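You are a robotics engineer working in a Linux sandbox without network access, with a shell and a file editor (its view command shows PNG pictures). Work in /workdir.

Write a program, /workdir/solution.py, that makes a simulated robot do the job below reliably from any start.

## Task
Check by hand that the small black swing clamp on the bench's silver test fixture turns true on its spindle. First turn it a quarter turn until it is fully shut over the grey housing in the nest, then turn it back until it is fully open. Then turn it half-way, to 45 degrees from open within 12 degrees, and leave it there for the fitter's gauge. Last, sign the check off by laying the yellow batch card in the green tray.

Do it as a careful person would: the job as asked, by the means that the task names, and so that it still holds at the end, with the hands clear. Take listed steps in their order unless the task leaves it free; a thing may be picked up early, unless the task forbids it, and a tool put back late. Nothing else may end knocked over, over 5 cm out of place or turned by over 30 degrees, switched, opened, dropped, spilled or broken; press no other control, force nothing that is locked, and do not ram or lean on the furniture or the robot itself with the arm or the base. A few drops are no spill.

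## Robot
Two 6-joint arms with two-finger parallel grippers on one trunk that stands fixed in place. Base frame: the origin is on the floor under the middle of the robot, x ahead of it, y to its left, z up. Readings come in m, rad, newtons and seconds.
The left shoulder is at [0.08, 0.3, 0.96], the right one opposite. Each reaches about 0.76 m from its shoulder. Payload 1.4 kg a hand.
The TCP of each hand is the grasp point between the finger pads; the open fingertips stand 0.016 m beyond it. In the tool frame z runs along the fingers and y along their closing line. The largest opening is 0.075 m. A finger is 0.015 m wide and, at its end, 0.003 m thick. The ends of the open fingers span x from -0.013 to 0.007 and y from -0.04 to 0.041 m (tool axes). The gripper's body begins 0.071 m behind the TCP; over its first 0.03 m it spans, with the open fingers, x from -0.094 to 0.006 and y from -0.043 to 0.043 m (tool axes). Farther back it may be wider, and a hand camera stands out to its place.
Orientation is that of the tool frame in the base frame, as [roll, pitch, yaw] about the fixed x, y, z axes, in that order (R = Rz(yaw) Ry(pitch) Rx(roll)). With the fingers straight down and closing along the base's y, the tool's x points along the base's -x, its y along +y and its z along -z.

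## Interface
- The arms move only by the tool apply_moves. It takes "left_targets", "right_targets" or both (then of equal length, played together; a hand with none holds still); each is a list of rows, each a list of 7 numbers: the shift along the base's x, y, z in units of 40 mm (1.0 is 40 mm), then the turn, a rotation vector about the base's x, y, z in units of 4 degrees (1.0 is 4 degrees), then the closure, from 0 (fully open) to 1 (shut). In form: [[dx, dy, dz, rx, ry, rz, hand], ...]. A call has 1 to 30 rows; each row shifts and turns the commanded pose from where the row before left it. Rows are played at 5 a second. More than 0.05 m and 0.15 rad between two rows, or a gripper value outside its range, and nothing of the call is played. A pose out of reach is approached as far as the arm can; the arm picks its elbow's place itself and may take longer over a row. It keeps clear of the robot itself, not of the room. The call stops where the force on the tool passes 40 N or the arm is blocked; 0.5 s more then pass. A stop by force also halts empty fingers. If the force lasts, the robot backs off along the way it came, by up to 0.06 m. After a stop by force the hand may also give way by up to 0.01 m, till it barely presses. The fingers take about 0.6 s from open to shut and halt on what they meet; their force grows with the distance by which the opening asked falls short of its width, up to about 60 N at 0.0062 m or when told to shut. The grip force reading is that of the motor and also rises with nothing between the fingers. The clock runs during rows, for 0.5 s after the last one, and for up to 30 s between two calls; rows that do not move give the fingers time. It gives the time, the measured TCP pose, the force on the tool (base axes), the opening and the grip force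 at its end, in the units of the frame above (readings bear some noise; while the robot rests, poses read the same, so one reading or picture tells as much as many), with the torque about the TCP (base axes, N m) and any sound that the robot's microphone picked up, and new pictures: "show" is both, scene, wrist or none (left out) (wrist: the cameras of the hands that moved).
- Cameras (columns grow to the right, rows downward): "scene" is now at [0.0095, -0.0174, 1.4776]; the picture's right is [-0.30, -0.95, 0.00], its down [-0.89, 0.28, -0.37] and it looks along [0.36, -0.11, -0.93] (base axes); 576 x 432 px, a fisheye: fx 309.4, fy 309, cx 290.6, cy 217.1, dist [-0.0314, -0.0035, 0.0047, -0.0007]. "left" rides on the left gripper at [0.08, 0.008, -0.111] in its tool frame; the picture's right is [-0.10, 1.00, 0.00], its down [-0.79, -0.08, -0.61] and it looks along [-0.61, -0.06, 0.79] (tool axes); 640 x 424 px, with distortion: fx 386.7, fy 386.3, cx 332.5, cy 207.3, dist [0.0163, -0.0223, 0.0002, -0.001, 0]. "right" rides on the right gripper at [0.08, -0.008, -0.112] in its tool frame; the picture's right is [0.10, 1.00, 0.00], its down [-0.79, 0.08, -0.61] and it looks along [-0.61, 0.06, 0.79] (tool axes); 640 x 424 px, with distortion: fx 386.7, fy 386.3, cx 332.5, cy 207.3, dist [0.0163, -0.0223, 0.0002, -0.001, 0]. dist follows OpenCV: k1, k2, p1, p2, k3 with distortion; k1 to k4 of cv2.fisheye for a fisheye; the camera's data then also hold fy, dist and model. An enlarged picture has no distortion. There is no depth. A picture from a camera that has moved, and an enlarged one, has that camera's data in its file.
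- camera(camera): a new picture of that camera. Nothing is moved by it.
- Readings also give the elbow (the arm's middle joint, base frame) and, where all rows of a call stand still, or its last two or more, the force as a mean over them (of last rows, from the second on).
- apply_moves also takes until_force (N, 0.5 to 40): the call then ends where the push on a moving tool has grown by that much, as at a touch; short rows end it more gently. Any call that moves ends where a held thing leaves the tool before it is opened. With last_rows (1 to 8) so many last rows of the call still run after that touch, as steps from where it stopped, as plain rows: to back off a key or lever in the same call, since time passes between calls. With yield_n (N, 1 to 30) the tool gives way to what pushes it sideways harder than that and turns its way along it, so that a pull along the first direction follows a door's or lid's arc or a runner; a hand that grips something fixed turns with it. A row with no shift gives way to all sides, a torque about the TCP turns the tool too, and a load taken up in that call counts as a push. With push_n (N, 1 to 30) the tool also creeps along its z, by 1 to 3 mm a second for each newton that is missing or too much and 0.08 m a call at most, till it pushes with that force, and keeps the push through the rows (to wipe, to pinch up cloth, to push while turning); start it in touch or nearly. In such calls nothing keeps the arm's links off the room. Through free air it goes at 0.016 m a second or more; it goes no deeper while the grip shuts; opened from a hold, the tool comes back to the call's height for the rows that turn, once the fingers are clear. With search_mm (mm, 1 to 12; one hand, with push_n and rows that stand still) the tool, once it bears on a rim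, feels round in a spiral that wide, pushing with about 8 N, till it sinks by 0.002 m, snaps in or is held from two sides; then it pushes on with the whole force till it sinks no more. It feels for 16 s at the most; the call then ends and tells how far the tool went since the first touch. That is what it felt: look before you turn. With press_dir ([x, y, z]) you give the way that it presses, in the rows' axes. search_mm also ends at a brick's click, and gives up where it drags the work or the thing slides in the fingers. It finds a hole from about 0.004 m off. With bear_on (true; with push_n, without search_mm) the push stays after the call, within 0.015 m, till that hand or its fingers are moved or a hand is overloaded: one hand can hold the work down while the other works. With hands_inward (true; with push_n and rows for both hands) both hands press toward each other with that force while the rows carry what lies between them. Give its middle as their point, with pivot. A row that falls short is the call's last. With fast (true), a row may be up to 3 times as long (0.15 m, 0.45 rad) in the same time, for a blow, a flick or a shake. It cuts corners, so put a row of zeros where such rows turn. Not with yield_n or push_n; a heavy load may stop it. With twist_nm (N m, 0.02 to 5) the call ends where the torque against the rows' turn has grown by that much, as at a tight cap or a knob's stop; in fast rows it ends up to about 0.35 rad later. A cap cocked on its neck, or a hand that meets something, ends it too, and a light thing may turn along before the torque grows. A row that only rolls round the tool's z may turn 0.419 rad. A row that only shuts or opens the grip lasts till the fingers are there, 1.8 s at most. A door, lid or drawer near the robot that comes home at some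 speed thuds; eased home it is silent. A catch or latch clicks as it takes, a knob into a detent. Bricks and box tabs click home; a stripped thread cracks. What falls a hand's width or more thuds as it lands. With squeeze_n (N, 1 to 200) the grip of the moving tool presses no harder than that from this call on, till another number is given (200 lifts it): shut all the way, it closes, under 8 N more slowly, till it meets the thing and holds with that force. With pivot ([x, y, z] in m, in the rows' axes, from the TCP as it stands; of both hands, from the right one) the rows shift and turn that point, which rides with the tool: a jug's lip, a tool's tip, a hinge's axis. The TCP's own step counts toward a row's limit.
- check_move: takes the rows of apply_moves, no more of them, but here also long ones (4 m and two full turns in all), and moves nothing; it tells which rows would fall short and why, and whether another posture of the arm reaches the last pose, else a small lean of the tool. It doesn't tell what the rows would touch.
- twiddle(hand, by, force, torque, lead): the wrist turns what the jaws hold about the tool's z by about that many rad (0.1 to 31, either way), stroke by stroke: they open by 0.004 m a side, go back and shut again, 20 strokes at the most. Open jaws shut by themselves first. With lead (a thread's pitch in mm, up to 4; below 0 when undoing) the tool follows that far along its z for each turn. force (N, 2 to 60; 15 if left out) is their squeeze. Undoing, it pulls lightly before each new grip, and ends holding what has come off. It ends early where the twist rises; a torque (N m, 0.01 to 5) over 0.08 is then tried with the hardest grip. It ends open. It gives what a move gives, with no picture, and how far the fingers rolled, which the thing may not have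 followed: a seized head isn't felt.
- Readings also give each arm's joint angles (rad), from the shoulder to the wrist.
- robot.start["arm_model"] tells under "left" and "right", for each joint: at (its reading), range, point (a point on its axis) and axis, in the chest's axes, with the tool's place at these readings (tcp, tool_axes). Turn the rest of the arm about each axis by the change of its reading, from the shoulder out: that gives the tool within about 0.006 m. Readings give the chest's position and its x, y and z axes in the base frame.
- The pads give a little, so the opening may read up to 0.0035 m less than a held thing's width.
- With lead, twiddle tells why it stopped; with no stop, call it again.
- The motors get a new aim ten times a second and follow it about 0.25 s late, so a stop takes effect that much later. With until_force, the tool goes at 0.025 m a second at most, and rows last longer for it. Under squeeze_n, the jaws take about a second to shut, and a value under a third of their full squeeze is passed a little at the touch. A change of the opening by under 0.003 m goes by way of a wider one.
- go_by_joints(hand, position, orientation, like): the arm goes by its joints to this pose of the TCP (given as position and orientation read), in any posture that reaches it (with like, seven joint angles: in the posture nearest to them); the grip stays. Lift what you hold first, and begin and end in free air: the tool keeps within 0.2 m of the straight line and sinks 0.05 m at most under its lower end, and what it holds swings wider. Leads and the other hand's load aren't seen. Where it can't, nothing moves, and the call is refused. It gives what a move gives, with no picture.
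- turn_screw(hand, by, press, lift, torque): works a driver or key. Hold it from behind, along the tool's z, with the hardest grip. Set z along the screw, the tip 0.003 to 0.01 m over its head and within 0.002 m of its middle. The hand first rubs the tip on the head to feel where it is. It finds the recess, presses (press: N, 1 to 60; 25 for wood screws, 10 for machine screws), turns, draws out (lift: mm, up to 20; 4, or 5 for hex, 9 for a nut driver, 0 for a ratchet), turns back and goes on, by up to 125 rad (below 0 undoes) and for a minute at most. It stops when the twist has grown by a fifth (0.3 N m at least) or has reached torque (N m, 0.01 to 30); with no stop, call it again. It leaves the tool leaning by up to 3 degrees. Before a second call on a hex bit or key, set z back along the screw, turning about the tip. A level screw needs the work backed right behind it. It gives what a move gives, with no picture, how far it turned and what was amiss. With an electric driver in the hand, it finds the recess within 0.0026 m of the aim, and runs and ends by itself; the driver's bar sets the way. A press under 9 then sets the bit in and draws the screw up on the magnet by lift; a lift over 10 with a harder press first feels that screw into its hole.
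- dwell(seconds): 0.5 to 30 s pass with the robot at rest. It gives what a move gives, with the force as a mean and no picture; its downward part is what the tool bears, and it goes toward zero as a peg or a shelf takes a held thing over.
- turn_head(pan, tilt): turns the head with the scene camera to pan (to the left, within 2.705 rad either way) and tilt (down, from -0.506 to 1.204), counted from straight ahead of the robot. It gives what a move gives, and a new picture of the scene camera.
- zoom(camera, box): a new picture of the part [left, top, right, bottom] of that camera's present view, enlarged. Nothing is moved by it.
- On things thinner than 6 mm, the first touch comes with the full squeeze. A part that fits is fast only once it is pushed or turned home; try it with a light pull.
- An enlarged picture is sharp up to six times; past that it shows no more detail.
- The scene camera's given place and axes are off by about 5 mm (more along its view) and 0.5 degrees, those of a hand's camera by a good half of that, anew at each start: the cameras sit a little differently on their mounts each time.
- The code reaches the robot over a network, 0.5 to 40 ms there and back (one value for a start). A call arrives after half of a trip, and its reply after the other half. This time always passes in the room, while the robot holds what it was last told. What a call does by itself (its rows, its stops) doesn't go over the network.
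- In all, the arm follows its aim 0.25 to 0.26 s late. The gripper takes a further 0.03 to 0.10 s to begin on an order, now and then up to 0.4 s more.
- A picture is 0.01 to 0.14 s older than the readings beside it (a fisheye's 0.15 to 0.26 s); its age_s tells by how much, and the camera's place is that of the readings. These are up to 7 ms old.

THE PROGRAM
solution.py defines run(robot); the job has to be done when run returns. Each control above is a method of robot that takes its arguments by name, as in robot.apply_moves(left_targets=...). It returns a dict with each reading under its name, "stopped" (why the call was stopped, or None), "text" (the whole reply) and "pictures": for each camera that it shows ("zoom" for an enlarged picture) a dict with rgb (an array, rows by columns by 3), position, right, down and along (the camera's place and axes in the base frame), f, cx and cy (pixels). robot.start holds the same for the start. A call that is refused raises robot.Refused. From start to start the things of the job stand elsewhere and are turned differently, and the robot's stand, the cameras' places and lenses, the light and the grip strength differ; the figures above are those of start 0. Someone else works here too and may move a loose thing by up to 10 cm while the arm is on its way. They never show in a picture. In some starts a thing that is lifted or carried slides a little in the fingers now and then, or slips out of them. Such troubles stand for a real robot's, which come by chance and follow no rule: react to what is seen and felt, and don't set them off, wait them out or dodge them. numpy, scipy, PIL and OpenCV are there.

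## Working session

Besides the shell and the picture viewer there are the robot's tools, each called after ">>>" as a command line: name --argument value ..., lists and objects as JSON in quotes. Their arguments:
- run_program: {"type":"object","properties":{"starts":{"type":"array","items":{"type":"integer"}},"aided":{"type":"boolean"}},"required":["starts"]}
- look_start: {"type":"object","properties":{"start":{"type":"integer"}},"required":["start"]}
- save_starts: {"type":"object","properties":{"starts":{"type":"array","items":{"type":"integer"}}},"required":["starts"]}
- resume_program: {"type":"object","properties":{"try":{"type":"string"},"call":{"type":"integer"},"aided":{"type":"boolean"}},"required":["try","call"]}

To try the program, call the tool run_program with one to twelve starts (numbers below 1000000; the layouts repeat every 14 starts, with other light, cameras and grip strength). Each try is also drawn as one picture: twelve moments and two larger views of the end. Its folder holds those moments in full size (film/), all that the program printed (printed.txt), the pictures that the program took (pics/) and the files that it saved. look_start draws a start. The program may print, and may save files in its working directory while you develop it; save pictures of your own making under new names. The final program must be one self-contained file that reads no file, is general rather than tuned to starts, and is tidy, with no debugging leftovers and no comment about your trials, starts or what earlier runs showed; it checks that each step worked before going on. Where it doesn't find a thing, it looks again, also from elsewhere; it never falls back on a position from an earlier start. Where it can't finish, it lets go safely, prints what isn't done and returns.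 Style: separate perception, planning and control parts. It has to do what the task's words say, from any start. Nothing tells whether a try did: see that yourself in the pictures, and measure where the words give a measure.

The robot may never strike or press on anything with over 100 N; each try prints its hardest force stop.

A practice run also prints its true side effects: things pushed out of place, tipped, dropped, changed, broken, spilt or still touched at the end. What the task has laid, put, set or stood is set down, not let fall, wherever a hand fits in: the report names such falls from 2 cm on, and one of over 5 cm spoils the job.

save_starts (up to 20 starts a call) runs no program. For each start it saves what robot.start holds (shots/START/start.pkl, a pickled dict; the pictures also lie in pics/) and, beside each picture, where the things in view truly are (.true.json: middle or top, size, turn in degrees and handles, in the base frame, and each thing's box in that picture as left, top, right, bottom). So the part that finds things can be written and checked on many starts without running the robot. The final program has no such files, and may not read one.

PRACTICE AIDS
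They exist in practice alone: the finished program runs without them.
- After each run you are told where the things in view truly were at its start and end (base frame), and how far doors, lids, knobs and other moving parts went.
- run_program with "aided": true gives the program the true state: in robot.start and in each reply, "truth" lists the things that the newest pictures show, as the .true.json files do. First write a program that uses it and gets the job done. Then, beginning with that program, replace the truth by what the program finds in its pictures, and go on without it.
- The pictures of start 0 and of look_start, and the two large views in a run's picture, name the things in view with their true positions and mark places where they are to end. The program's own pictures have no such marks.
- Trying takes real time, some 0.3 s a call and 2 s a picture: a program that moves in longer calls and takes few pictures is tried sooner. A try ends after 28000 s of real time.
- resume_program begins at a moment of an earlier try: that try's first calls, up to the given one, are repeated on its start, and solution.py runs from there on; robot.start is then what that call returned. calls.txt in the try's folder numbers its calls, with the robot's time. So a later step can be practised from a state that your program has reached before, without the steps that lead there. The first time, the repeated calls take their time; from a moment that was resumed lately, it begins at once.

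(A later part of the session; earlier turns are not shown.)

View /workdir/runs/020_start9/film.png

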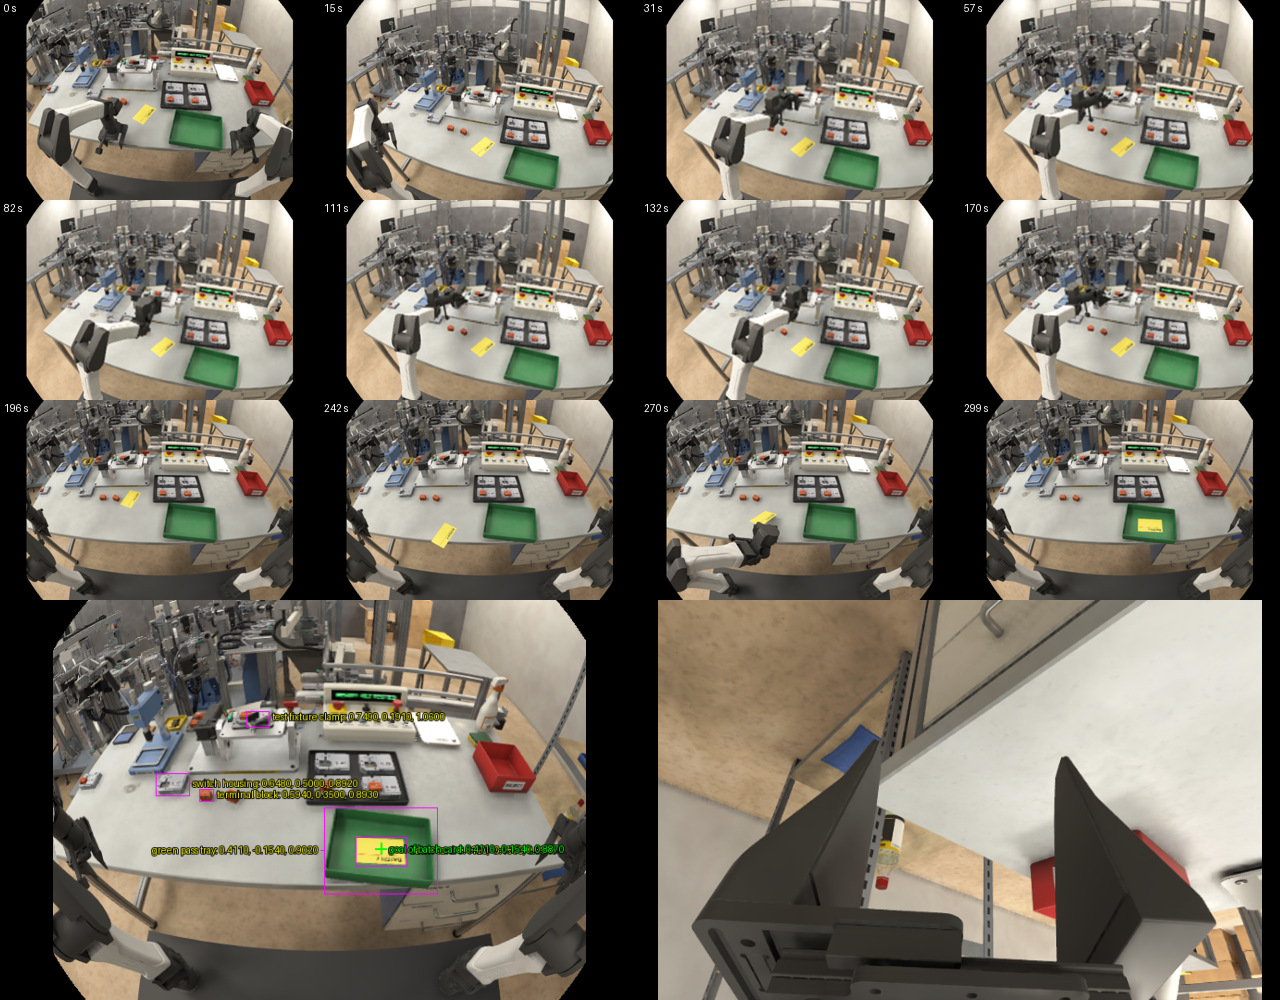

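```bash
cd /workdir/runs && grep -n -B9 "does not get" 020_start5/printed.txt 020_start8/printed.txt 020_start13/printed.txt | cut -d: -f2- | sed 's/^020_start//; s/printed.txt-//' | cut -c1-170
```

```text
5/70-V plan_stroke [True 30.032 -4 39.474 0.000] q [] cpu0.1
5/71-M 116 l circle_to<take_hold [0.683, 0.16, 1.066] yaw30 e [-2, 0, 4] F [-6, 4, 0] Tz -0.04 w 0.0656 el1.26     ang 39.4
5/72-M 118 l take_hold<turn_to [0.703, 0.162, 1.05] yaw30 e [-3, -1, 5] F [-5, 2, 0] Tz 0.03 w 0.0656 el1.15     ang 39.4
5/73-V find [(0.755 0.203 1.030 h-49.5 t6.4) [4.4, -0.0, -3.7] 0.591] q [0.26, 0.74, 0.38] cpu0.6
5/74-M 120 l reach<take_hold [0.717, 0.171, 1.06] yaw30 e [-3, -1, 6] F [-14, 6, -3] Tz 0.03 w 0.0656 el1.02     ang 39.4
5/75-V find [(0.757 0.205 1.032 h-50.0 t5.8) [4.4, -0.0, -3.7] 0.591] q [0.24, 0.71, 0.39] cpu0.4
5/76-M 122 l reach<take_hold [0.733, 0.184, 1.062] yaw30 e [-4, 0, 5] F [-7, 3, -1] Tz 0.07 w 0.0656 el0.92     ang 39.4
5/77-M 124 l reach<take_hold [0.762, 0.197, 1.076] yaw30 e [-2, -1, 17] F [10, -3, 2] Tz -0.02 w 0.0656 el0.53     ang 39.4
5/78-M 125 l reach<take_hold [0.761, 0.197, 1.057] yaw30 e [-2, -1, 9] F [-4, 1, 0] Tz -0.03 w 0.0656 el0.61     ang 39.4
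79:Trying again: the hand does not get to the clamp's tab
--
5/86-M 138 l circle_to<take_hold [0.68, 0.168, 1.071] yaw27 e [-2, 2, 3] F [-10, 4, 0] Tz -0.02 w 0.0656 el1.34     ang 27.2
5/87-M 140 l take_hold<turn_to [0.698, 0.166, 1.055] yaw27 e [-4, -1, 4] F [-5, 2, 0] Tz 0.08 w 0.0656 el1.25     ang 27.2
5/88-V find [(0.754 0.203 1.029 h-61.5 t7.1) [4.4, -0.0, -3.7] 0.591] q [0.23, 0.76, 0.39] cpu0.5
5/89-M 142 l reach<take_hold [0.714, 0.173, 1.061] yaw27 e [-4, 0, 5] F [-4, 0, 1] Tz 0.05 w 0.0656 el1.13     ang 27.2
5/90-M 143 l reach<take_hold [0.714, 0.173, 1.059] yaw27 e [-3, -1, 6] F [-2, 0, 0] Tz 0.02 w 0.0656 el1.13     ang 27.2
5/91-V find [(0.753 0.203 1.030 h-62.6 t7.0) [4.4, -0.0, -3.7] 0.591] q [0.21, 0.72, 0.62] cpu0.4
5/92-M 145 l reach<take_hold [0.727, 0.182, 1.06] yaw27 e [-4, 0, 5] F [-7, 3, -2] Tz 0.01 w 0.0656 el1.04     ang 27.2
5/93-M 146 l reach<take_hold [0.757, 0.194, 1.066] yaw27 e [-2, -1, 8] F [2, -1, 2] Tz 0.04 w 0.0656 el0.73     ang 27.2
5/94-M 147 l reach<take_hold [0.756, 0.195, 1.054] yaw27 e [-1, -1, -1] F [3, -1, 0] Tz 0.08 w 0.0656 el0.78     ang 27.2
95:Trying again: the hand does not get to the clamp's tab
--
5/138-V plan_stroke [False -50.353 -4 39.737 45.000] q [] cpu0.1
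5/139-M 216 l circle_to<take_hold [0.698, 0.264, 1.064] yaw-50 e [-2, 1, 3] F [-8, -2, 0] Tz 0.06 w 0.0398 el1.16     ang 37.9
5/140-M 218 l take_hold<turn_to [0.71, 0.25, 1.047] yaw-51 e [-4, 2, 2] F [-6, 0, 0] Tz -0.07 w 0.0398 el1.10     ang 37.9
5/141-V find [(0.758 0.196 1.032 h-51.9 t3.5) [4.4, -0.0, -3.7] 0.591] q [0.44, 0.83, 0.2] cpu0.3
5/142-M 220 l reach<take_hold [0.727, 0.233, 1.063] yaw-50 e [-4, 2, 3] F [-7, 0, 0] Tz -0.05 w 0.0398 el0.94     ang 37.9
5/143-V find [(0.756 0.196 1.032 h-53.5 t3.0) [4.4, -0.0, -3.7] 0.591] q [0.45, 0.84, 0.42] cpu0.4
5/144-M 222 l reach<take_hold [0.737, 0.219, 1.064] yaw-50 e [-4, 1, 4] F [-8, 0, -1] Tz -0.03 w 0.0398 el0.84     ang 37.9
5/145-M 223 l reach<take_hold [0.759, 0.197, 1.045] yaw-50 e [0, 3, -15] F [10, 0, 0] Tz -0.06 w 0.0398 el0.43     ang 37.9
5/146-M 224 l reach<take_hold [0.756, 0.196, 1.075] yaw-50 e [0, 2, -6] F [-1, 1, 0] Tz -0.05 w 0.0398 el0.49     ang 37.9
147:Trying again: the hand does not get to the clamp's tab
--
8/34-M 60 l circle_to<take_hold [0.695, 0.267, 1.072] yaw-50 e [-2, 0, 3] F [-12, -3, -1] Tz 0.06 w 0.0423 el1.17     ang 28.0
8/35-M 62 l take_hold<turn_to [0.707, 0.252, 1.055] yaw-50 e [-3, 1, 3] F [-7, -1, 0] Tz -0.05 w 0.0403 el1.12     ang 28.0
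8/36-V find [(0.751 0.199 1.036 h-62.3 t1.6) [1.1, -5.8, -1.6] 0.680] q [0.46, 0.77, 0.16] cpu0.4
8/37-M 63 l reach<take_hold [0.721, 0.236, 1.068] yaw-50 e [-3, 1, 5] F [-8, 0, -1] Tz -0.03 w 0.0403 el0.98     ang 28.0
8/38-M 64 l reach<take_hold [0.722, 0.237, 1.066] yaw-50 e [-2, 2, 5] F [-3, 0, 0] Tz 0.0 w 0.0403 el0.98     ang 28.0
8/39-V find [(0.751 0.200 1.036 h-62.3 t1.9) [1.1, -5.8, -1.6] 0.680] q [0.45, 0.76, 0.42] cpu0.3
8/40-M 66 l reach<take_hold [0.731, 0.223, 1.068] yaw-50 e [-2, 2, 5] F [-8, -1, 0] Tz -0.02 w 0.0403 el0.89     ang 28.0
8/41-M 67 l reach<take_hold [0.752, 0.199, 1.074] yaw-50 e [-1, 1, 10] F [4, 0, 1] Tz -0.08 w 0.0403 el0.56     ang 28.0
8/42-M 68 l reach<take_hold [0.751, 0.199, 1.059] yaw-50 e [-1, 0, -1] F [-2, 0, 1] Tz -0.01 w 0.0403 el0.64     ang 28.0
43:Trying again: the hand does not get to the clamp's tab
--
13/73-M 119 l take_hold<turn_to [0.686, 0.255, 1.075] yaw41 e [-6, 2, 4] F [-6, 1, -1] Tz 0.07 w 0.0656 el1.27     ang 41.4
13/74-V find [(0.735 0.305 1.051 h-48.0 t4.2) [1.8, -0.6, -2.5] 0.664] q [0.37, 0.89, 0.4] cpu0.4
13/75-M 121 l reach<take_hold [0.703, 0.264, 1.081] yaw41 e [-5, 0, 6] F [-8, 2, -1] Tz 0.04 w 0.0656 el1.14     ang 41.4
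13/76-M 122 l reach<take_hold [0.704, 0.266, 1.08] yaw41 e [-4, 0, 6] F [-1, 0, 0] Tz 0.04 w 0.0656 el1.14     ang 41.4
13/77-V find [(0.735 0.304 1.051 h-47.3 t4.0) [1.8, -0.6, -2.5] 0.664] q [0.37, 0.82, 0.84] cpu0.5
13/78-M 123 l reach<take_hold [0.713, 0.277, 1.079] yaw41 e [-6, 0, 5] F [-6, 0, -1] Tz 0.04 w 0.0656 el1.09     ang 41.4
13/79-M 124 l reach<take_hold [0.716, 0.278, 1.082] yaw41 e [-5, 0, 6] F [-8, 1, -1] Tz 0.04 w 0.0656 el1.06     ang 41.4
13/80-M 126 l reach<take_hold [0.741, 0.296, 1.085] yaw41 e [-3, 0, 8] F [6, -1, 1] Tz 0.07 w 0.0656 el0.84     ang 41.4
13/81-M 127 l reach<take_hold [0.74, 0.297, 1.076] yaw41 e [-2, -1, 1] F [4, 0, 1] Tz 0.03 w 0.0656 el0.87     ang 41.4
82:Trying again: the hand does not get to the clamp's tab
```

```bash
cd /workdir/runs && awk '/stands at 44/{f=1} f' 020_start9/printed.txt | cut -c1-175 | head -75
```

```text
The clamp stands at 44 degrees from open.
M 175 l travel<rest [0.534, 0.492, 1.049] yaw-1 e [300, -15, 0] F [5, 3, 2] Tz -0.02 w 0.0666 el1.52     card [0.52, 0.125, 0.88] 152.0 0
M 179 l travel<rest [0.236, 0.509, 1.041] yaw50 e [3, 2, -8] F [1, -2, -1] Tz 0.04 w 0.0666 el1.61     card [0.52, 0.125, 0.88] 152.0 0
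V tray (0.412 -0.150 0.880 h80.5 t0.2) q [0.98] cpu0.0
V survey [(0.515 0.129 0.882 h152.1 t0.1) (0.412 -0.150 0.880 h80.5 t0.2) (0.316 0.129 0.882 h0.0 t0.0)] q [0.98] cpu0.4
V plan_lay [[[0.405, -0.091, 0.948] -67.909 0.024] [[-0.017, -0.016], [-0.084, 0.092], [-0.019, 0.132], [0.048, 0.024]]] q [] cpu0.7
V plan_pick [0.116 [[-0.163, 0.0, 0.0]]] q [] cpu0.7
V plan_pick [inf None] q [] cpu0.0
M 187 l travel<slide [0.509, 0.133, 0.982] yaw-23 e [-2, 1, -5] F [-6, 2, -2] Tz 0.02 w 0.0502 el0.84     card [0.52, 0.125, 0.88] 152.0 0
M 190 l slide [0.508, 0.132, 0.935] yaw-23 e [-2, 1, -11] F [2, -1, -1] Tz -0.02 w 0.014 el1.06     card [0.597, 0.175, 0.88] 159.0 0
V find [None [4.8, -5.6, -2.6] 0.680] q [0.33, 0.23] cpu0.4
Trying again: the card is not where it was
M 191 l rest [0.509, 0.133, 1.0] yaw-23 e [-1, 1, -4] F [-7, 3, -4] Tz 0.0 w 0.0 el0.69     card [0.597, 0.175, 0.88] 159.0 0
M 196 l travel<rest [0.234, 0.507, 1.041] yaw51 e [1, 1, -8] F [3, 2, 3] Tz 0.0 w 0.0 el1.61     card [0.597, 0.175, 0.88] 159.0 0
V tray (0.412 -0.150 0.880 h80.5 t0.2) q [0.99] cpu0.0
V survey [(0.592 0.178 0.882 h158.7 t0.1) (0.412 -0.150 0.880 h80.5 t0.2) (0.317 0.182 0.882 h-0.8 t0.0)] q [0.99] cpu0.4
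V plan_lay [[[0.409, -0.096, 0.948] -67.912 0.024] [[-0.029, -0.017], [-0.081, 0.099], [-0.012, 0.13], [0.041, 0.015]]] q [] cpu0.7
V plan_pick [0.198 [[-0.24, 0.003, 0.0]]] q [] cpu0.7
V plan_pick [inf None] q [] cpu0.0
M 203 l travel<slide [0.584, 0.184, 0.982] yaw-15 e [0, 3, -4] F [-8, 2, -3] Tz 0.02 w 0.0499 el0.72     card [0.597, 0.175, 0.88] 159.0 0
M 206 l slide [0.583, 0.182, 0.93] yaw-15 e [-1, 2, -15] F [7, -2, 2] Tz -0.01 w 0.0138 el0.97     card [0.597, 0.175, 0.88] 159.0 0
V find [(0.601 0.169 0.888 h160.1 t3.2) [4.8, -5.6, -2.6] 0.680] q [0.92, 0.79] cpu0.3
M 207 l reach<slide [0.593, 0.173, 0.931] yaw-16 e [-2, 3, -4] F [-6, 1, -1] Tz -0.01 w 0.0 el0.94     card [0.597, 0.175, 0.88] 159.0 0
V find [(0.601 0.168 0.886 h160.0 t3.2) [4.8, -5.6, -2.6] 0.680] q [0.97, 0.83] cpu0.2
M 209 l reach<press [0.596, 0.17, 0.91] yaw-16 e [0, 3, 1] F [0, 1, 2] Tz 0.03 w 0.0 el0.98     card [0.597, 0.175, 0.88] 159.0 0
M 210 l press<slide [0.596, 0.17, 0.906] yaw-16 e [1, 3, 1] F [0, 0, 2] Tz -0.05 w 0.0 el0.99     card [0.597, 0.175, 0.88] 159.0 0
M 211 l press<slide [0.598, 0.17, 0.902] yaw-16 e [2, 3, 2] F [2, 0, 3] Tz -0.02 w 0.0 el1.00     card [0.598, 0.175, 0.88] 159.0 0
M 212 l press<slide [0.599, 0.169, 0.902] yaw-16 e [4, 2, 6] F [6, -1, 5] Tz -0.02 w 0.0 el1.01     card [0.6, 0.174, 0.88] 159.0 0
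M 213 l press<slide [0.601, 0.169, 0.902] yaw-16 e [6, 2, 9] F [6, -1, 6] Tz -0.02 w 0.0 el1.01     ang 44.5
V card_near (0.597 0.177 0.882 h158.8 t0.1) q [0.81] cpu0.1
M 215 l drag<slide [0.575, 0.168, 0.902] yaw-16 e [20, 0, 10] F [5, 0, 3] Tz -0.07 w 0.0 el1.32     card [0.581, 0.173, 0.88] 160.0 0
V card_near (0.576 0.176 0.882 h159.2 t0.1) q [0.79] cpu0.1
M 217 l drag<slide [0.536, 0.167, 0.902] yaw-16 e [21, -1, 10] F [6, -1, 3] Tz -0.03 w 0.0 el1.57     card [0.548, 0.172, 0.88] 160.0 0
V card_near (0.543 0.176 0.882 h159.5 t0.1) q [0.77] cpu0.1
M 220 l drag<slide [0.497, 0.168, 0.902] yaw-16 e [22, -2, 9] F [6, -1, 4] Tz -0.07 w 0.0 el1.77     card [0.515, 0.173, 0.88] 160.0 0
V card_near (0.511 0.177 0.882 h159.6 t0.1) q [0.75] cpu0.1
M 222 l drag<slide [0.458, 0.169, 0.902] yaw-16 e [22, -2, 9] F [4, 0, 4] Tz -0.01 w 0.0 el1.95     card [0.481, 0.173, 0.88] 159.0 0
V card_near (0.477 0.177 0.882 h158.2 t0.2) q [0.73] cpu0.1
M 224 l drag<slide [0.419, 0.169, 0.902] yaw-16 e [24, -3, 9] F [4, -1, 3] Tz -0.01 w 0.0 el2.12     card [0.449, 0.173, 0.88] 158.0 0
V card_near (0.444 0.177 0.882 h157.7 t0.2) q [0.69] cpu0.1
M 226 l drag<slide [0.378, 0.17, 0.902] yaw-17 e [23, -5, 9] F [4, 0, 4] Tz -0.04 w 0.0 el2.26     card [0.411, 0.173, 0.88] 156.0 0
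V card_near (0.407 0.177 0.882 h155.7 t0.2) q [0.66] cpu0.1
M 228 l drag<slide [0.339, 0.171, 0.902] yaw-17 e [23, -6, 10] F [4, 0, 3] Tz 0.0 w 0.0 el2.39     card [0.375, 0.174, 0.88] 155.0 0
V card_near (0.371 0.179 0.882 h154.5 t0.2) q [0.62] cpu0.1
M 230 l drag<slide [0.32, 0.173, 0.902] yaw-17 e [23, -7, 9] F [4, 0, 3] Tz -0.02 w 0.0 el2.45     card [0.358, 0.175, 0.88] 155.0 0
V card_near (0.354 0.181 0.882 h154.3 t0.2) q [0.59] cpu0.1
M 231 l drag<slide [0.317, 0.173, 0.902] yaw-17 e [23, -7, 9] F [4, 0, 4] Tz -0.05 w 0.0 el2.46     card [0.355, 0.176, 0.88] 155.0 0
V card_near (0.352 0.181 0.882 h154.3 t0.2) q [0.59] cpu0.2
M 233 l drag<slide [0.32, 0.174, 0.901] yaw-16 e [3, 1, 8] F [-8, 3, 12] Tz 0.03 w 0.0 el2.39     card [0.355, 0.176, 0.88] 155.0 0
M 235 l slide [0.316, 0.176, 0.93] yaw-16 e [-1, 3, -12] F [0, 0, -2] Tz 0.04 w 0.0 el2.26     card [0.355, 0.176, 0.88] 155.0 0
M 236 l rest [0.317, 0.176, 0.991] yaw-16 e [0, 2, -13] F [0, 0, -2] Tz 0.02 w 0.0 el2.03     card [0.355, 0.176, 0.88] 155.0 0
M 242 l travel<rest [0.233, 0.508, 1.04] yaw52 e [0, 1, -9] F [-2, -1, -1] Tz 0.01 w 0.0 el1.63     card [0.355, 0.176, 0.88] 155.0 0
V tray (0.412 -0.150 0.880 h80.5 t0.2) q [0.99] cpu0.0
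V survey [(0.350 0.181 0.884 h154.3 t0.0) (0.412 -0.150 0.880 h80.5 t0.2) (0.316 0.181 0.884 h0.0 t0.0)] q [0.99] cpu0.4
V plan_lay [[[0.405, -0.091, 0.948] -67.918 0.024] [[-0.021, -0.018], [-0.084, 0.092], [-0.018, 0.13], [0.045, 0.019]]] q [] cpu0.7
V plan_pick [-0.096 []] q [] cpu0.7
V plan_pick [inf None] q [] cpu0.0
M 247 l travel<pinch [0.308, 0.339, 0.984] yaw47 e [51, 143, 4] F [2, 0, 2] Tz 0.01 w 0.0502 el2.18     card [0.355, 0.176, 0.88] 155.0 0
M 251 l travel<pinch [0.257, 0.198, 0.972] yaw4 e [0, 2, -9] F [-1, -3, 0] Tz -0.02 w 0.0502 el2.64     card [0.355, 0.176, 0.88] 155.0 0
M 253 l pinch<transfer [0.257, 0.196, 0.939] yaw4 e [0, 0, -7] F [0, -1, 2] Tz 0.0 w 0.0502 el2.76     card [0.355, 0.176, 0.88] 155.0 0
V find [(0.347 0.167 0.882 h154.9 t4.3) [4.8, -5.6, -2.6] 0.680] q [0.49, 0.87, 0.39] cpu0.4
M 255 l reach<pinch [0.252, 0.185, 0.886] yaw5 e [0, 3, -10] F [1, 2, 1] Tz -0.02 w 0.0502 el2.81     card [0.355, 0.176, 0.88] 155.0 0
M 256 l reach<pinch [0.253, 0.18, 0.888] yaw4 e [0, 2, -10] F [1, -1, 0] Tz -0.06 w 0.0502 el2.81     card [0.355, 0.176, 0.88] 155.0 0
V find [(0.346 0.170 0.880 h154.9 t4.6) [4.8, -5.6, -2.6] 0.680] q [0.4, 0.92, 0.74] cpu0.3
V card_near (0.350 0.181 0.884 h154.3 t0.0) q [0.9] cpu0.1
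M 258 l reach<pinch [0.278, 0.183, 0.891] yaw4 e [0, 0, -6] F [-2, -1, 2] Tz 0.03 w 0.0502 el2.85     card [0.355, 0.176, 0.88] 155.0 0
M 259 l reach<pinch [0.279, 0.185, 0.886] yaw4 e [1, 0, -6] F [-1, 0, 2] Tz 0.03 w 0.0502 el2.86     card [0.355, 0.176, 0.88] 155.0 0
V find [(0.348 0.171 0.883 h155.0 t4.7) [4.8, -5.6, -2.6] 0.680] q [0.43, 0.89, 0.48] cpu0.4
M 261 l reach<pinch [0.29, 0.189, 0.888] yaw4 e [-1, 3, -8] F [-1, 1, 2] Tz 0.03 w 0.0502 el2.87     card [0.355, 0.176, 0.88] 155.0 0
M 262 l reach<pinch [0.292, 0.186, 0.889] yaw4 e [-1, 3, -8] F [-2, 2, 2] Tz 0.02 w 0.0502 el2.86     card [0.355, 0.176, 0.88] 155.0 0
M 266 l set_jaws<pinch [0.296, 0.185, 0.9] yaw5 e [2, 1, 3] F [-1, 2, 3] Tz -0.1 w 0.0044 el2.85     card [0.362, 0.177, 0.89] 156.0 9
M 270 l pinch<transfer [0.36, 0.187, 0.971] yaw4 e [-3, 4, -11] F [-2, 2, -1] Tz 0.03 w 0.0 el2.61     card [0.418, 0.176, 0.941] 152.0 26
V held_card (0.413 0.179 0.944 h152.0 t26.3) q [0.87] cpu0.1
V tray (0.412 -0.150 0.880 h80.5 t0.2) q [0.99, 0.98] cpu0.1
V tray_has_moved False q [] cpu0.0
```

```bash
cd /workdir/runs && awk -F' ' 'NR>=68 && NR<=82' 020_start5/calls.txt | cut -c1-330; sed -n 79,86p 020_start5/printed.txt | cut -c1-170; grep -h -A2 "reach<take_hold" 017_*/printed.txt | grep -B2 "set_jaws<take" | cut -c1-120 | head -70
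```

```text
68 116.5 s apply_moves
69 118.1 s apply_moves
70 118.1 s camera
71 120.1 s apply_moves
72 120.2 s camera
73 121.9 s apply_moves
74 123.8 s apply_moves
75 124.9 s apply_moves
76 126.5 s apply_moves
77 129.6 s apply_moves
78 133.6 s apply_moves
79 133.6 s zoom
80 138.5 s apply_moves
81 140.1 s apply_moves
82 140.1 s camera
Trying again: the hand does not get to the clamp's tab
M 126 l set_jaws<let_go [0.761, 0.198, 1.057] yaw30 e [-2, -1, 9] F [-4, 1, 0] Tz -0.02 w 0.0656 el0.61     ang 39.4
M 130 l let_go<turn_to [0.689, 0.155, 1.05] yaw30 e [2, 0, -9] F [5, -3, 0] Tz -0.08 w 0.0656 el1.20     ang 27.2
M 134 l circle_to<inspect [0.686, 0.275, 1.069] yaw-46 e [-2, -1, 3] F [-11, -3, -1] Tz 0.07 w 0.0656 el1.32     ang 27.2
V clamp_angle 27.281 q [0.41, 0.29, 0.3, 0.77] cpu0.9
V grip_range [-4 -47.770 30.230] q [] cpu0.2
V plan_stroke [True 27.191 -4 27.281 0.000] q [] cpu0.2
M 138 l circle_to<take_hold [0.68, 0.168, 1.071] yaw27 e [-2, 2, 3] F [-10, 4, 0] Tz -0.02 w 0.0656 el1.34     ang 27.2
M 36 l reach<take_hold [0.722, 0.25, 1.069] yaw-18 e [-3, 1, 6] F [-6, -1, 0] Tz -0.05 w 0.066 el1.42    ang 0.0
M 38 l reach<take_hold [0.75, 0.241, 1.07] yaw-17 e [-2, 1, 6] F [-6, 1, 0] Tz -0.06 w 0.066 el1.21    ang 0.0
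M 40 l set_jaws<take_hold [0.752, 0.243, 1.07] yaw-17 e [-1, 2, 7] F [-4, 1, -1] Tz -0.01 w 0.0394 el1.20    ang 0.6
--
M 63 l reach<take_hold [0.726, 0.265, 1.064] yaw-37 e [-3, 1, 5] F [-8, 0, -1] Tz -0.06 w 0.0403 el1.19    ang 52.6
M 64 l reach<take_hold [0.751, 0.246, 1.066] yaw-37 e [-3, 0, 6] F [-6, 0, 0] Tz -0.03 w 0.0403 el0.97    ang 52.6
M 67 l set_jaws<take_hold [0.753, 0.248, 1.065] yaw-36 e [-1, 2, 5] F [-6, 1, 1] Tz -0.1 w 0.0077 el0.96    ang 54.6
--
M 94 l reach<take_hold [0.728, 0.254, 1.059] yaw1 e [-4, 0, 6] F [-6, -1, -1] Tz 0.03 w 0.04 el1.44    ang 90.0
M 95 l reach<take_hold [0.758, 0.253, 1.06] yaw1 e [-3, 0, 5] F [-7, 0, 0] Tz 0.07 w 0.04 el1.22    ang 90.0
M 98 l set_jaws<take_hold [0.758, 0.254, 1.06] yaw1 e [-3, 0, 5] F [-8, 1, 0] Tz -0.28 w 0.0077 el1.22    ang 90.0
--
M 121 l reach<take_hold [0.761, 0.251, 1.079] yaw37 e [-3, 0, 13] F [-3, 0, 1] Tz 0.06 w 0.0657 el0.51    ang 43.6
M 122 l reach<take_hold [0.762, 0.25, 1.064] yaw36 e [-2, 0, 7] F [-4, 1, 0] Tz 0.03 w 0.0657 el0.56    ang 43.6
M 125 l set_jaws<take_hold [0.762, 0.252, 1.061] yaw37 e [-2, 2, 4] F [-7, 1, 0] Tz -0.02 w 0.0394 el0.57    ang 43.6
--
M 150 l reach<take_hold [0.72, 0.247, 1.066] yaw-8 e [-2, 1, 4] F [-7, 1, 0] Tz -0.02 w 0.0663 el1.48    ang 0.0
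M 152 l reach<take_hold [0.748, 0.245, 1.07] yaw-8 e [-3, 3, 6] F [-6, 1, 0] Tz -0.03 w 0.0663 el1.27    ang 0.0
M 154 l set_jaws<take_hold [0.748, 0.244, 1.067] yaw-8 e [-3, 3, 3] F [-6, 0, 0] Tz -0.01 w 0.04 el1.27    ang 0.1
--
M 29 l reach<take_hold [0.709, 0.199, 1.092] yaw-17 e [-2, 2, 6] F [-6, 1, -1] Tz -0.05 w 0.066 el1.44    ang 0.0
M 31 l reach<take_hold [0.737, 0.19, 1.096] yaw-17 e [-2, 1, 7] F [-7, 1, -1] Tz -0.01 w 0.066 el1.23    ang 0.0
M 33 l set_jaws<take_hold [0.737, 0.189, 1.094] yaw-17 e [-2, 1, 6] F [-2, 1, 1] Tz 0.06 w 0.0389 el1.22    ang 0.2
--
M 61 l reach<take_hold [0.735, 0.198, 1.092] yaw-37 e [-3, 2, 6] F [-8, 0, -1] Tz -0.09 w 0.0398 el1.07    ang 53.0
M 62 l reach<take_hold [0.74, 0.195, 1.087] yaw-37 e [-4, 1, 7] F [-8, 0, 1] Tz -0.09 w 0.0398 el1.04    ang 53.0
M 64 l set_jaws<take_hold [0.74, 0.194, 1.086] yaw-37 e [-4, 0, 6] F [-7, 0, 0] Tz 0.1 w 0.0077 el1.03    ang 53.2
--
M 94 l reach<take_hold [0.711, 0.2, 1.083] yaw0 e [-2, -2, 6] F [-6, 0, 0] Tz 0.02 w 0.04 el1.44    ang 90.0
M 95 l reach<take_hold [0.739, 0.199, 1.086] yaw1 e [-3, -3, 7] F [-7, 1, -1] Tz 0.06 w 0.04 el1.24    ang 90.0
M 98 l set_jaws<take_hold [0.74, 0.2, 1.086] yaw0 e [-2, -2, 6] F [-5, 2, 1] Tz -0.07 w 0.0075 el1.24    ang 90.0
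--
M 120 l reach<take_hold [0.714, 0.177, 1.085] yaw34 e [-2, -1, 6] F [-8, 4, -1] Tz 0.01 w 0.0664 el0.93    ang 37.2
M 121 l reach<take_hold [0.737, 0.194, 1.086] yaw33 e [-2, -1, 7] F [-10, 2, -2] Tz 0.0 w 0.0664 el0.72    ang 37.2
M 124 l set_jaws<take_hold [0.737, 0.196, 1.085] yaw34 e [-2, 1, 5] F [-6, 1, 0] Tz -0.08 w 0.0396 el0.71    ang 37.2
--
M 152 l reach<take_hold [0.736, 0.192, 1.098] yaw-11 e [-2, 0, 7] F [-7, 1, -1] Tz -0.02 w 0.0662 el1.23    ang -0.0
M 153 l reach<take_hold [0.737, 0.19, 1.094] yaw-12 e [-1, 0, 6] F [-5, 1, -1] Tz -0.05 w 0.0662 el1.23    ang -0.0
M 155 l set_jaws<take_hold [0.738, 0.189, 1.094] yaw-12 e [-1, -1, 6] F [-6, 0, 0] Tz -0.03 w 0.0389 el1.23    ang 0.0
--
M 34 l reach<take_hold [0.716, 0.302, 1.073] yaw-18 e [-3, 1, 4] F [-5, 1, 0] Tz -0.07 w 0.0661 el1.43    ang 0.0
M 36 l reach<take_hold [0.744, 0.291, 1.076] yaw-18 e [-3, 0, 5] F [-6, 0, 0] Tz -0.06 w 0.0661 el1.22    ang 0.0
M 39 l set_jaws<take_hold [0.744, 0.293, 1.076] yaw-18 e [-2, 2, 5] F [-3, 0, 0] Tz -0.06 w 0.0394 el1.22    ang 0.3
--
M 62 l reach<take_hold [0.723, 0.311, 1.068] yaw-24 e [-2, 2, 6] F [-6, -2, 0] Tz -0.05 w 0.0401 el1.33    ang 66.4
M 63 l reach<take_hold [0.75, 0.297, 1.07] yaw-24 e [-2, 2, 6] F [-7, 0, 0] Tz -0.08 w 0.0401 el1.12    ang 66.4
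M 66 l set_jaws<take_hold [0.751, 0.298, 1.07] yaw-24 e [-2, 2, 6] F [-6, 0, 0] Tz -0.02 w 0.0076 el1.12    ang 66.7
--
M 92 l reach<take_hold [0.722, 0.301, 1.064] yaw-0 e [-1, 2, 5] F [-9, 0, -2] Tz 0.0 w 0.0398 el1.48    ang 90.0
M 94 l reach<take_hold [0.75, 0.3, 1.066] yaw-1 e [-2, 1, 6] F [-9, 0, -1] Tz -0.02 w 0.0398 el1.28    ang 90.0
M 96 l set_jaws<take_hold [0.75, 0.301, 1.065] yaw-0 e [-2, 2, 5] F [-4, 2, 0] Tz -0.11 w 0.0076 el1.28    ang 90.0
--
M 118 l reach<take_hold [0.733, 0.279, 1.073] yaw44 e [-1, -1, 6] F [-3, 0, 1] Tz 0.03 w 0.0655 el0.84    ang 44.1
M 120 l reach<take_hold [0.754, 0.301, 1.073] yaw44 e [-1, 0, 5] F [-8, 1, -1] Tz 0.02 w 0.0655 el0.57    ang 44.1
M 122 l set_jaws<take_hold [0.754, 0.302, 1.073] yaw44 e [-1, 1, 5] F [-1, -1, 2] Tz 0.04 w 0.0391 el0.58    ang 44.4
--
M 153 l reach<take_hold [0.741, 0.293, 1.077] yaw0 e [-2, 0, 5] F [-6, 0, 0] Tz 0.0 w 0.0661 el1.33    ang -0.0
M 154 l reach<take_hold [0.743, 0.293, 1.074] yaw0 e [-2, 0, 6] F [-5, 0, -1] Tz 0.0 w 0.0661 el1.31    ang -0.0
M 156 l set_jaws<take_hold [0.743, 0.294, 1.074] yaw0 e [-2, 1, 6] F [-4, 0, 0] Tz 0.04 w 0.0392 el1.31    ang 0.3
--
M 38 l reach<take_hold [0.725, 0.2, 1.06] yaw-18 e [-3, 1, 5] F [-7, 1, 1] Tz 0.02 w 0.066 el1.40    ang 0.0
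M 39 l reach<take_hold [0.755, 0.191, 1.066] yaw-19 e [-2, 1, 8] F [-8, 1, -1] Tz -0.01 w 0.066 el1.16    ang 0.0
M 42 l set_jaws<take_hold [0.755, 0.191, 1.066] yaw-19 e [-2, 1, 8] F [-5, 1, 0] Tz -0.04 w 0.0394 el1.16    ang 0.0
--
M 64 l reach<take_hold [0.736, 0.214, 1.06] yaw-41 e [-2, 2, 7] F [-7, 1, -1] Tz -0.05 w 0.0399 el1.09    ang 43.1
M 65 l reach<take_hold [0.758, 0.194, 1.063] yaw-41 e [-2, 2, 8] F [-7, 0, 0] Tz -0.03 w 0.0399 el0.83    ang 43.1
M 68 l set_jaws<take_hold [0.758, 0.196, 1.062] yaw-40 e [-1, 4, 8] F [-5, 0, 0] Tz -0.03 w 0.0077 el0.83    ang 49.4
--
M 97 l reach<take_hold [0.731, 0.202, 1.052] yaw1 e [-2, -1, 8] F [-8, 1, 0] Tz 0.07 w 0.0398 el1.38    ang 90.0
M 98 l reach<take_hold [0.762, 0.202, 1.055] yaw1 e [-2, -1, 8] F [-7, 1, 0] Tz 0.03 w 0.0398 el1.14    ang 90.0
```

```bash
cd /workdir && cat > solution.py <<'EOF'
import numpy as np
def run(robot):
    def show(n,r): print(n, round(r['t'],2), r['left_position'], r['left_orientation'], r['left_contact_force'], r['left_joint angles'])
    show('start',robot.start)
    h=1-0.066/0.075
    d=np.array([0.027,0.014,0.002])
    for n in (4,10):
        r=robot.apply_moves(left_targets=[[*(d/n/0.04),0,0,0,h]]*n+[[0]*6+[h]]); show('fwd%d'%n,r)
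        for i in range(3): show('dwell',robot.dwell(seconds=0.5))
        r=robot.apply_moves(left_targets=[[0,0,-0.003/0.04,0,0,0,h]]+[[0]*6+[h]]); show('down3',r)
        show('dwell',robot.dwell(seconds=0.5))
        r=robot.apply_moves(left_targets=[[0,0,0.003/0.04,0,0,0,h]]+[[0]*6+[h]]); show('up3',r)
        r=robot.apply_moves(left_targets=[[0,0,0.012/0.04,0,0,0,h]]+[[*(-2*d/10/0.04),0,0,0,h]]*10+[[0]*6+[h]]); show('back',r)
        r=robot.apply_moves(left_targets=[[0,0,-0.012/0.04,0,0,0,h]]+[[*(d/5/0.04),0,0,0,h]]*5+[[0]*6+[h]]); show('again',r)
EOF
```

```text
(no output)
```

>>> resume_program --try "020_start5" --call 73 --aided true

```text
start 5: the program ran to its end; ended at 148 s after 18 calls; force stops 0; side effects: none; picture: runs/021_start5/film.png
truly, at the start (base frame, m): test fixture clamp middle [0.738, 0.187, 1.064], turned to 0.0 degrees (shut 90.0, open 0.0); batch card middle [0.452, 0.101, 0.88], turned -144.0 degrees; green pass tray middle [0.473, -0.199, 0.902], turned -98.0 degrees; terminal block middle [0.65, 0.315, 0.893], turned -87.0 degrees; terminal block middle [0.645, 0.225, 0.893], turned -114.0 degrees; top drawer middle [0.552, -0.505, 0.676], slid to 0.0 (shut 0.0, open 0.42); switch housing middle [0.648, 0.5, 0.892], turned -87.0 degrees; terminal block middle [0.669, -0.196, 0.905], turned -87.0 degrees; switch housing middle [0.682, -0.217, 0.896], turned -87.0 degrees
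truly, at the end (base frame, m): batch card middle [0.452, 0.101, 0.88], turned -144.0 degrees; green pass tray middle [0.473, -0.199, 0.902], turned -98.0 degrees; switch housing middle [0.804, 0.211, 1.031], turned -90.0 degrees; test fixture tilting table middle [0.793, 0.213, 1.01], turned to 0.0 degrees (shut 0.0, open 65.0); terminal block middle [0.67, -0.051, 0.905], turned -90.0 degrees; switch housing middle [0.682, -0.073, 0.896], turned -90.0 degrees; switch housing middle [0.788, -0.073, 0.896], turned -92.0 degrees; air valve middle [1.015, 0.118, 0.953], turned to 90.0 degrees (shut 0.0, open 90.0); switch housing middle [0.648, 0.5, 0.892], turned -87.0 degrees; black parts tray middle [0.735, -0.145, 0.891], turned -90.0 degrees; main switch middle [1.005, -0.067, 0.955], turned to 90.0 degrees (shut 0.0, open 90.0); terminal block middle [0.669, -0.196, 0.905], turned -87.0 degrees; switch housing middle [0.682, -0.217, 0.896], turned -87.0 degrees; press ram middle [0.784, 0.623, 1.074], slid to -0.0 (shut -0.001, open 0.052); switch housing middle [0.788, -0.217, 0.896], turned -87.0 degrees
truly, parts that move: test fixture clamp turns from 90 (shut) to 0 (open) degrees: 0 at the start, 0 to 90 on the way, 15.5 at the end; top drawer slides from 0 (shut) to 420 (open) mm: 0 at the start, 0 to 0 on the way, 0 at the end; press ram slides from -1 (shut) to 52 (open) mm: -0 at the start, -0 to -0 on the way, -0 at the end; press lever turns from 0 (shut) to 70 (open) degrees: -0 at the start, -0 to -0 on the way, -0 at the end; test fixture tilting table turns from 0 (shut) to 65 (open) degrees: 0 at the start, 0 to 0 on the way, 0 at the end; air valve turns from 0 (shut) to 90 (open) degrees: 90 at the start, 90 to 90 on the way, 90 at the end; main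 switch turns from 0 (shut) to 90 (open) degrees: 90 at the start, 90 to 90 on the way, 90 at the end
start 121.9 [0.7335, 0.1836, 1.0622] [0.021, 1.499, 0.541] [-7.6, 1.8, -0.2] [0.363, 0.977, 0.0, 0.922, -0.44, 2.45, -0.089]
fwd4 123.5 [0.7619, 0.1976, 1.07] [-0.04, 1.494, 0.48] [6.5, -2.6, 2.2] [0.325, 1.15, 0.0, 0.56, -0.255, 2.412, -0.082]
dwell 124.5 [0.762, 0.1974, 1.0658] [0.056, 1.501, 0.576] [5.5, -1.3, 1.6] [0.325, 1.15, 0.0, 0.571, -0.257, 2.412, -0.082]
dwell 125.6 [0.762, 0.1974, 1.0656] [0.059, 1.501, 0.579] [4.0, -2.1, 2.1] [0.325, 1.15, 0.0, 0.571, -0.257, 2.412, -0.082]
dwell 126.6 [0.762, 0.1974, 1.0655] [0.061, 1.501, 0.581] [4.0, -0.9, 1.5] [0.325, 1.15, 0.0, 0.571, -0.257, 2.412, -0.082]
down3 127.5 [0.762, 0.1974, 1.0587] [0.131, 1.504, 0.651] [-4.8, 1.0, -0.3] [0.325, 1.147, 0.0, 0.602, -0.278, 2.412, -0.082]
dwell 128.6 [0.762, 0.1975, 1.0588] [0.128, 1.505, 0.647] [-4.8, 1.8, -1.3] [0.325, 1.147, 0.0, 0.602, -0.278, 2.412, -0.082]
up3 129.5 [0.7623, 0.1975, 1.0596] [0.113, 1.503, 0.634] [-6.0, 0.5, 0.4] [0.325, 1.152, 0.0, 0.59, -0.271, 2.412, -0.082]
back 132.5 [0.7124, 0.1709, 1.0596] [0.169, 1.512, 0.683] [7.0, -2.1, 0.1] [0.398, 0.892, 0.0, 1.073, -0.489, 2.478, -0.084]
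again 134.4 [0.7339, 0.1835, 1.0627] [-0.033, 1.497, 0.487] [-6.4, 1.5, -0.3] [0.363, 0.979, 0.0, 0.915, -0.438, 2.45, -0.086]
fwd10 137.2 [0.7618, 0.1972, 1.0675] [-0.017, 1.496, 0.503] [1.2, -0.7, 0.9] [0.325, 1.147, 0.0, 0.576, -0.267, 2.412, -0.084]
dwell 138.2 [0.7618, 0.1973, 1.0674] [-0.016, 1.496, 0.505] [0.8, -0.8, 1.4] [0.325, 1.147, 0.0, 0.578, -0.267, 2.412, -0.084]
dwell 139.3 [0.7618, 0.1973, 1.0673] [-0.014, 1.496, 0.506] [1.2, -1.6, 1.4] [0.325, 1.147, 0.0, 0.578, -0.267, 2.412, -0.084]
dwell 140.3 [0.7618, 0.1973, 1.0672] [-0.012, 1.496, 0.508] [1.7, -0.8, 1.7] [0.325, 1.147, 0.0, 0.578, -0.267, 2.412, -0.084]
down3 141.3 [0.7614, 0.1981, 1.0622] [0.064, 1.501, 0.585] [-1.0, 0.0, 0.3] [0.323, 1.141, 0.0, 0.604, -0.279, 2.41, -0.084]
dwell 142.3 [0.7614, 0.1981, 1.0622] [0.067, 1.501, 0.587] [-1.4, 0.6, 0.9] [0.323, 1.141, 0.0, 0.604, -0.279, 2.41, -0.084]
up3 143.2 [0.7617, 0.1981, 1.0623] [0.064, 1.501, 0.585] [-3.0, 0.4, 0.9] [0.323, 1.143, 0.0, 0.599, -0.278, 2.41, -0.084]
back 146.2 [0.7116, 0.1706, 1.0574] [0.228, 1.513, 0.742] [7.3, -2.5, -0.3] [0.398, 0.89, 0.0, 1.084, -0.494, 2.478, -0.084]
again 148.2 [0.7341, 0.1828, 1.0628] [-0.03, 1.498, 0.489] [-8.0, 2.7, -1.2] [0.365, 0.981, 0.0, 0.913, -0.436, 2.45, -0.086]
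```

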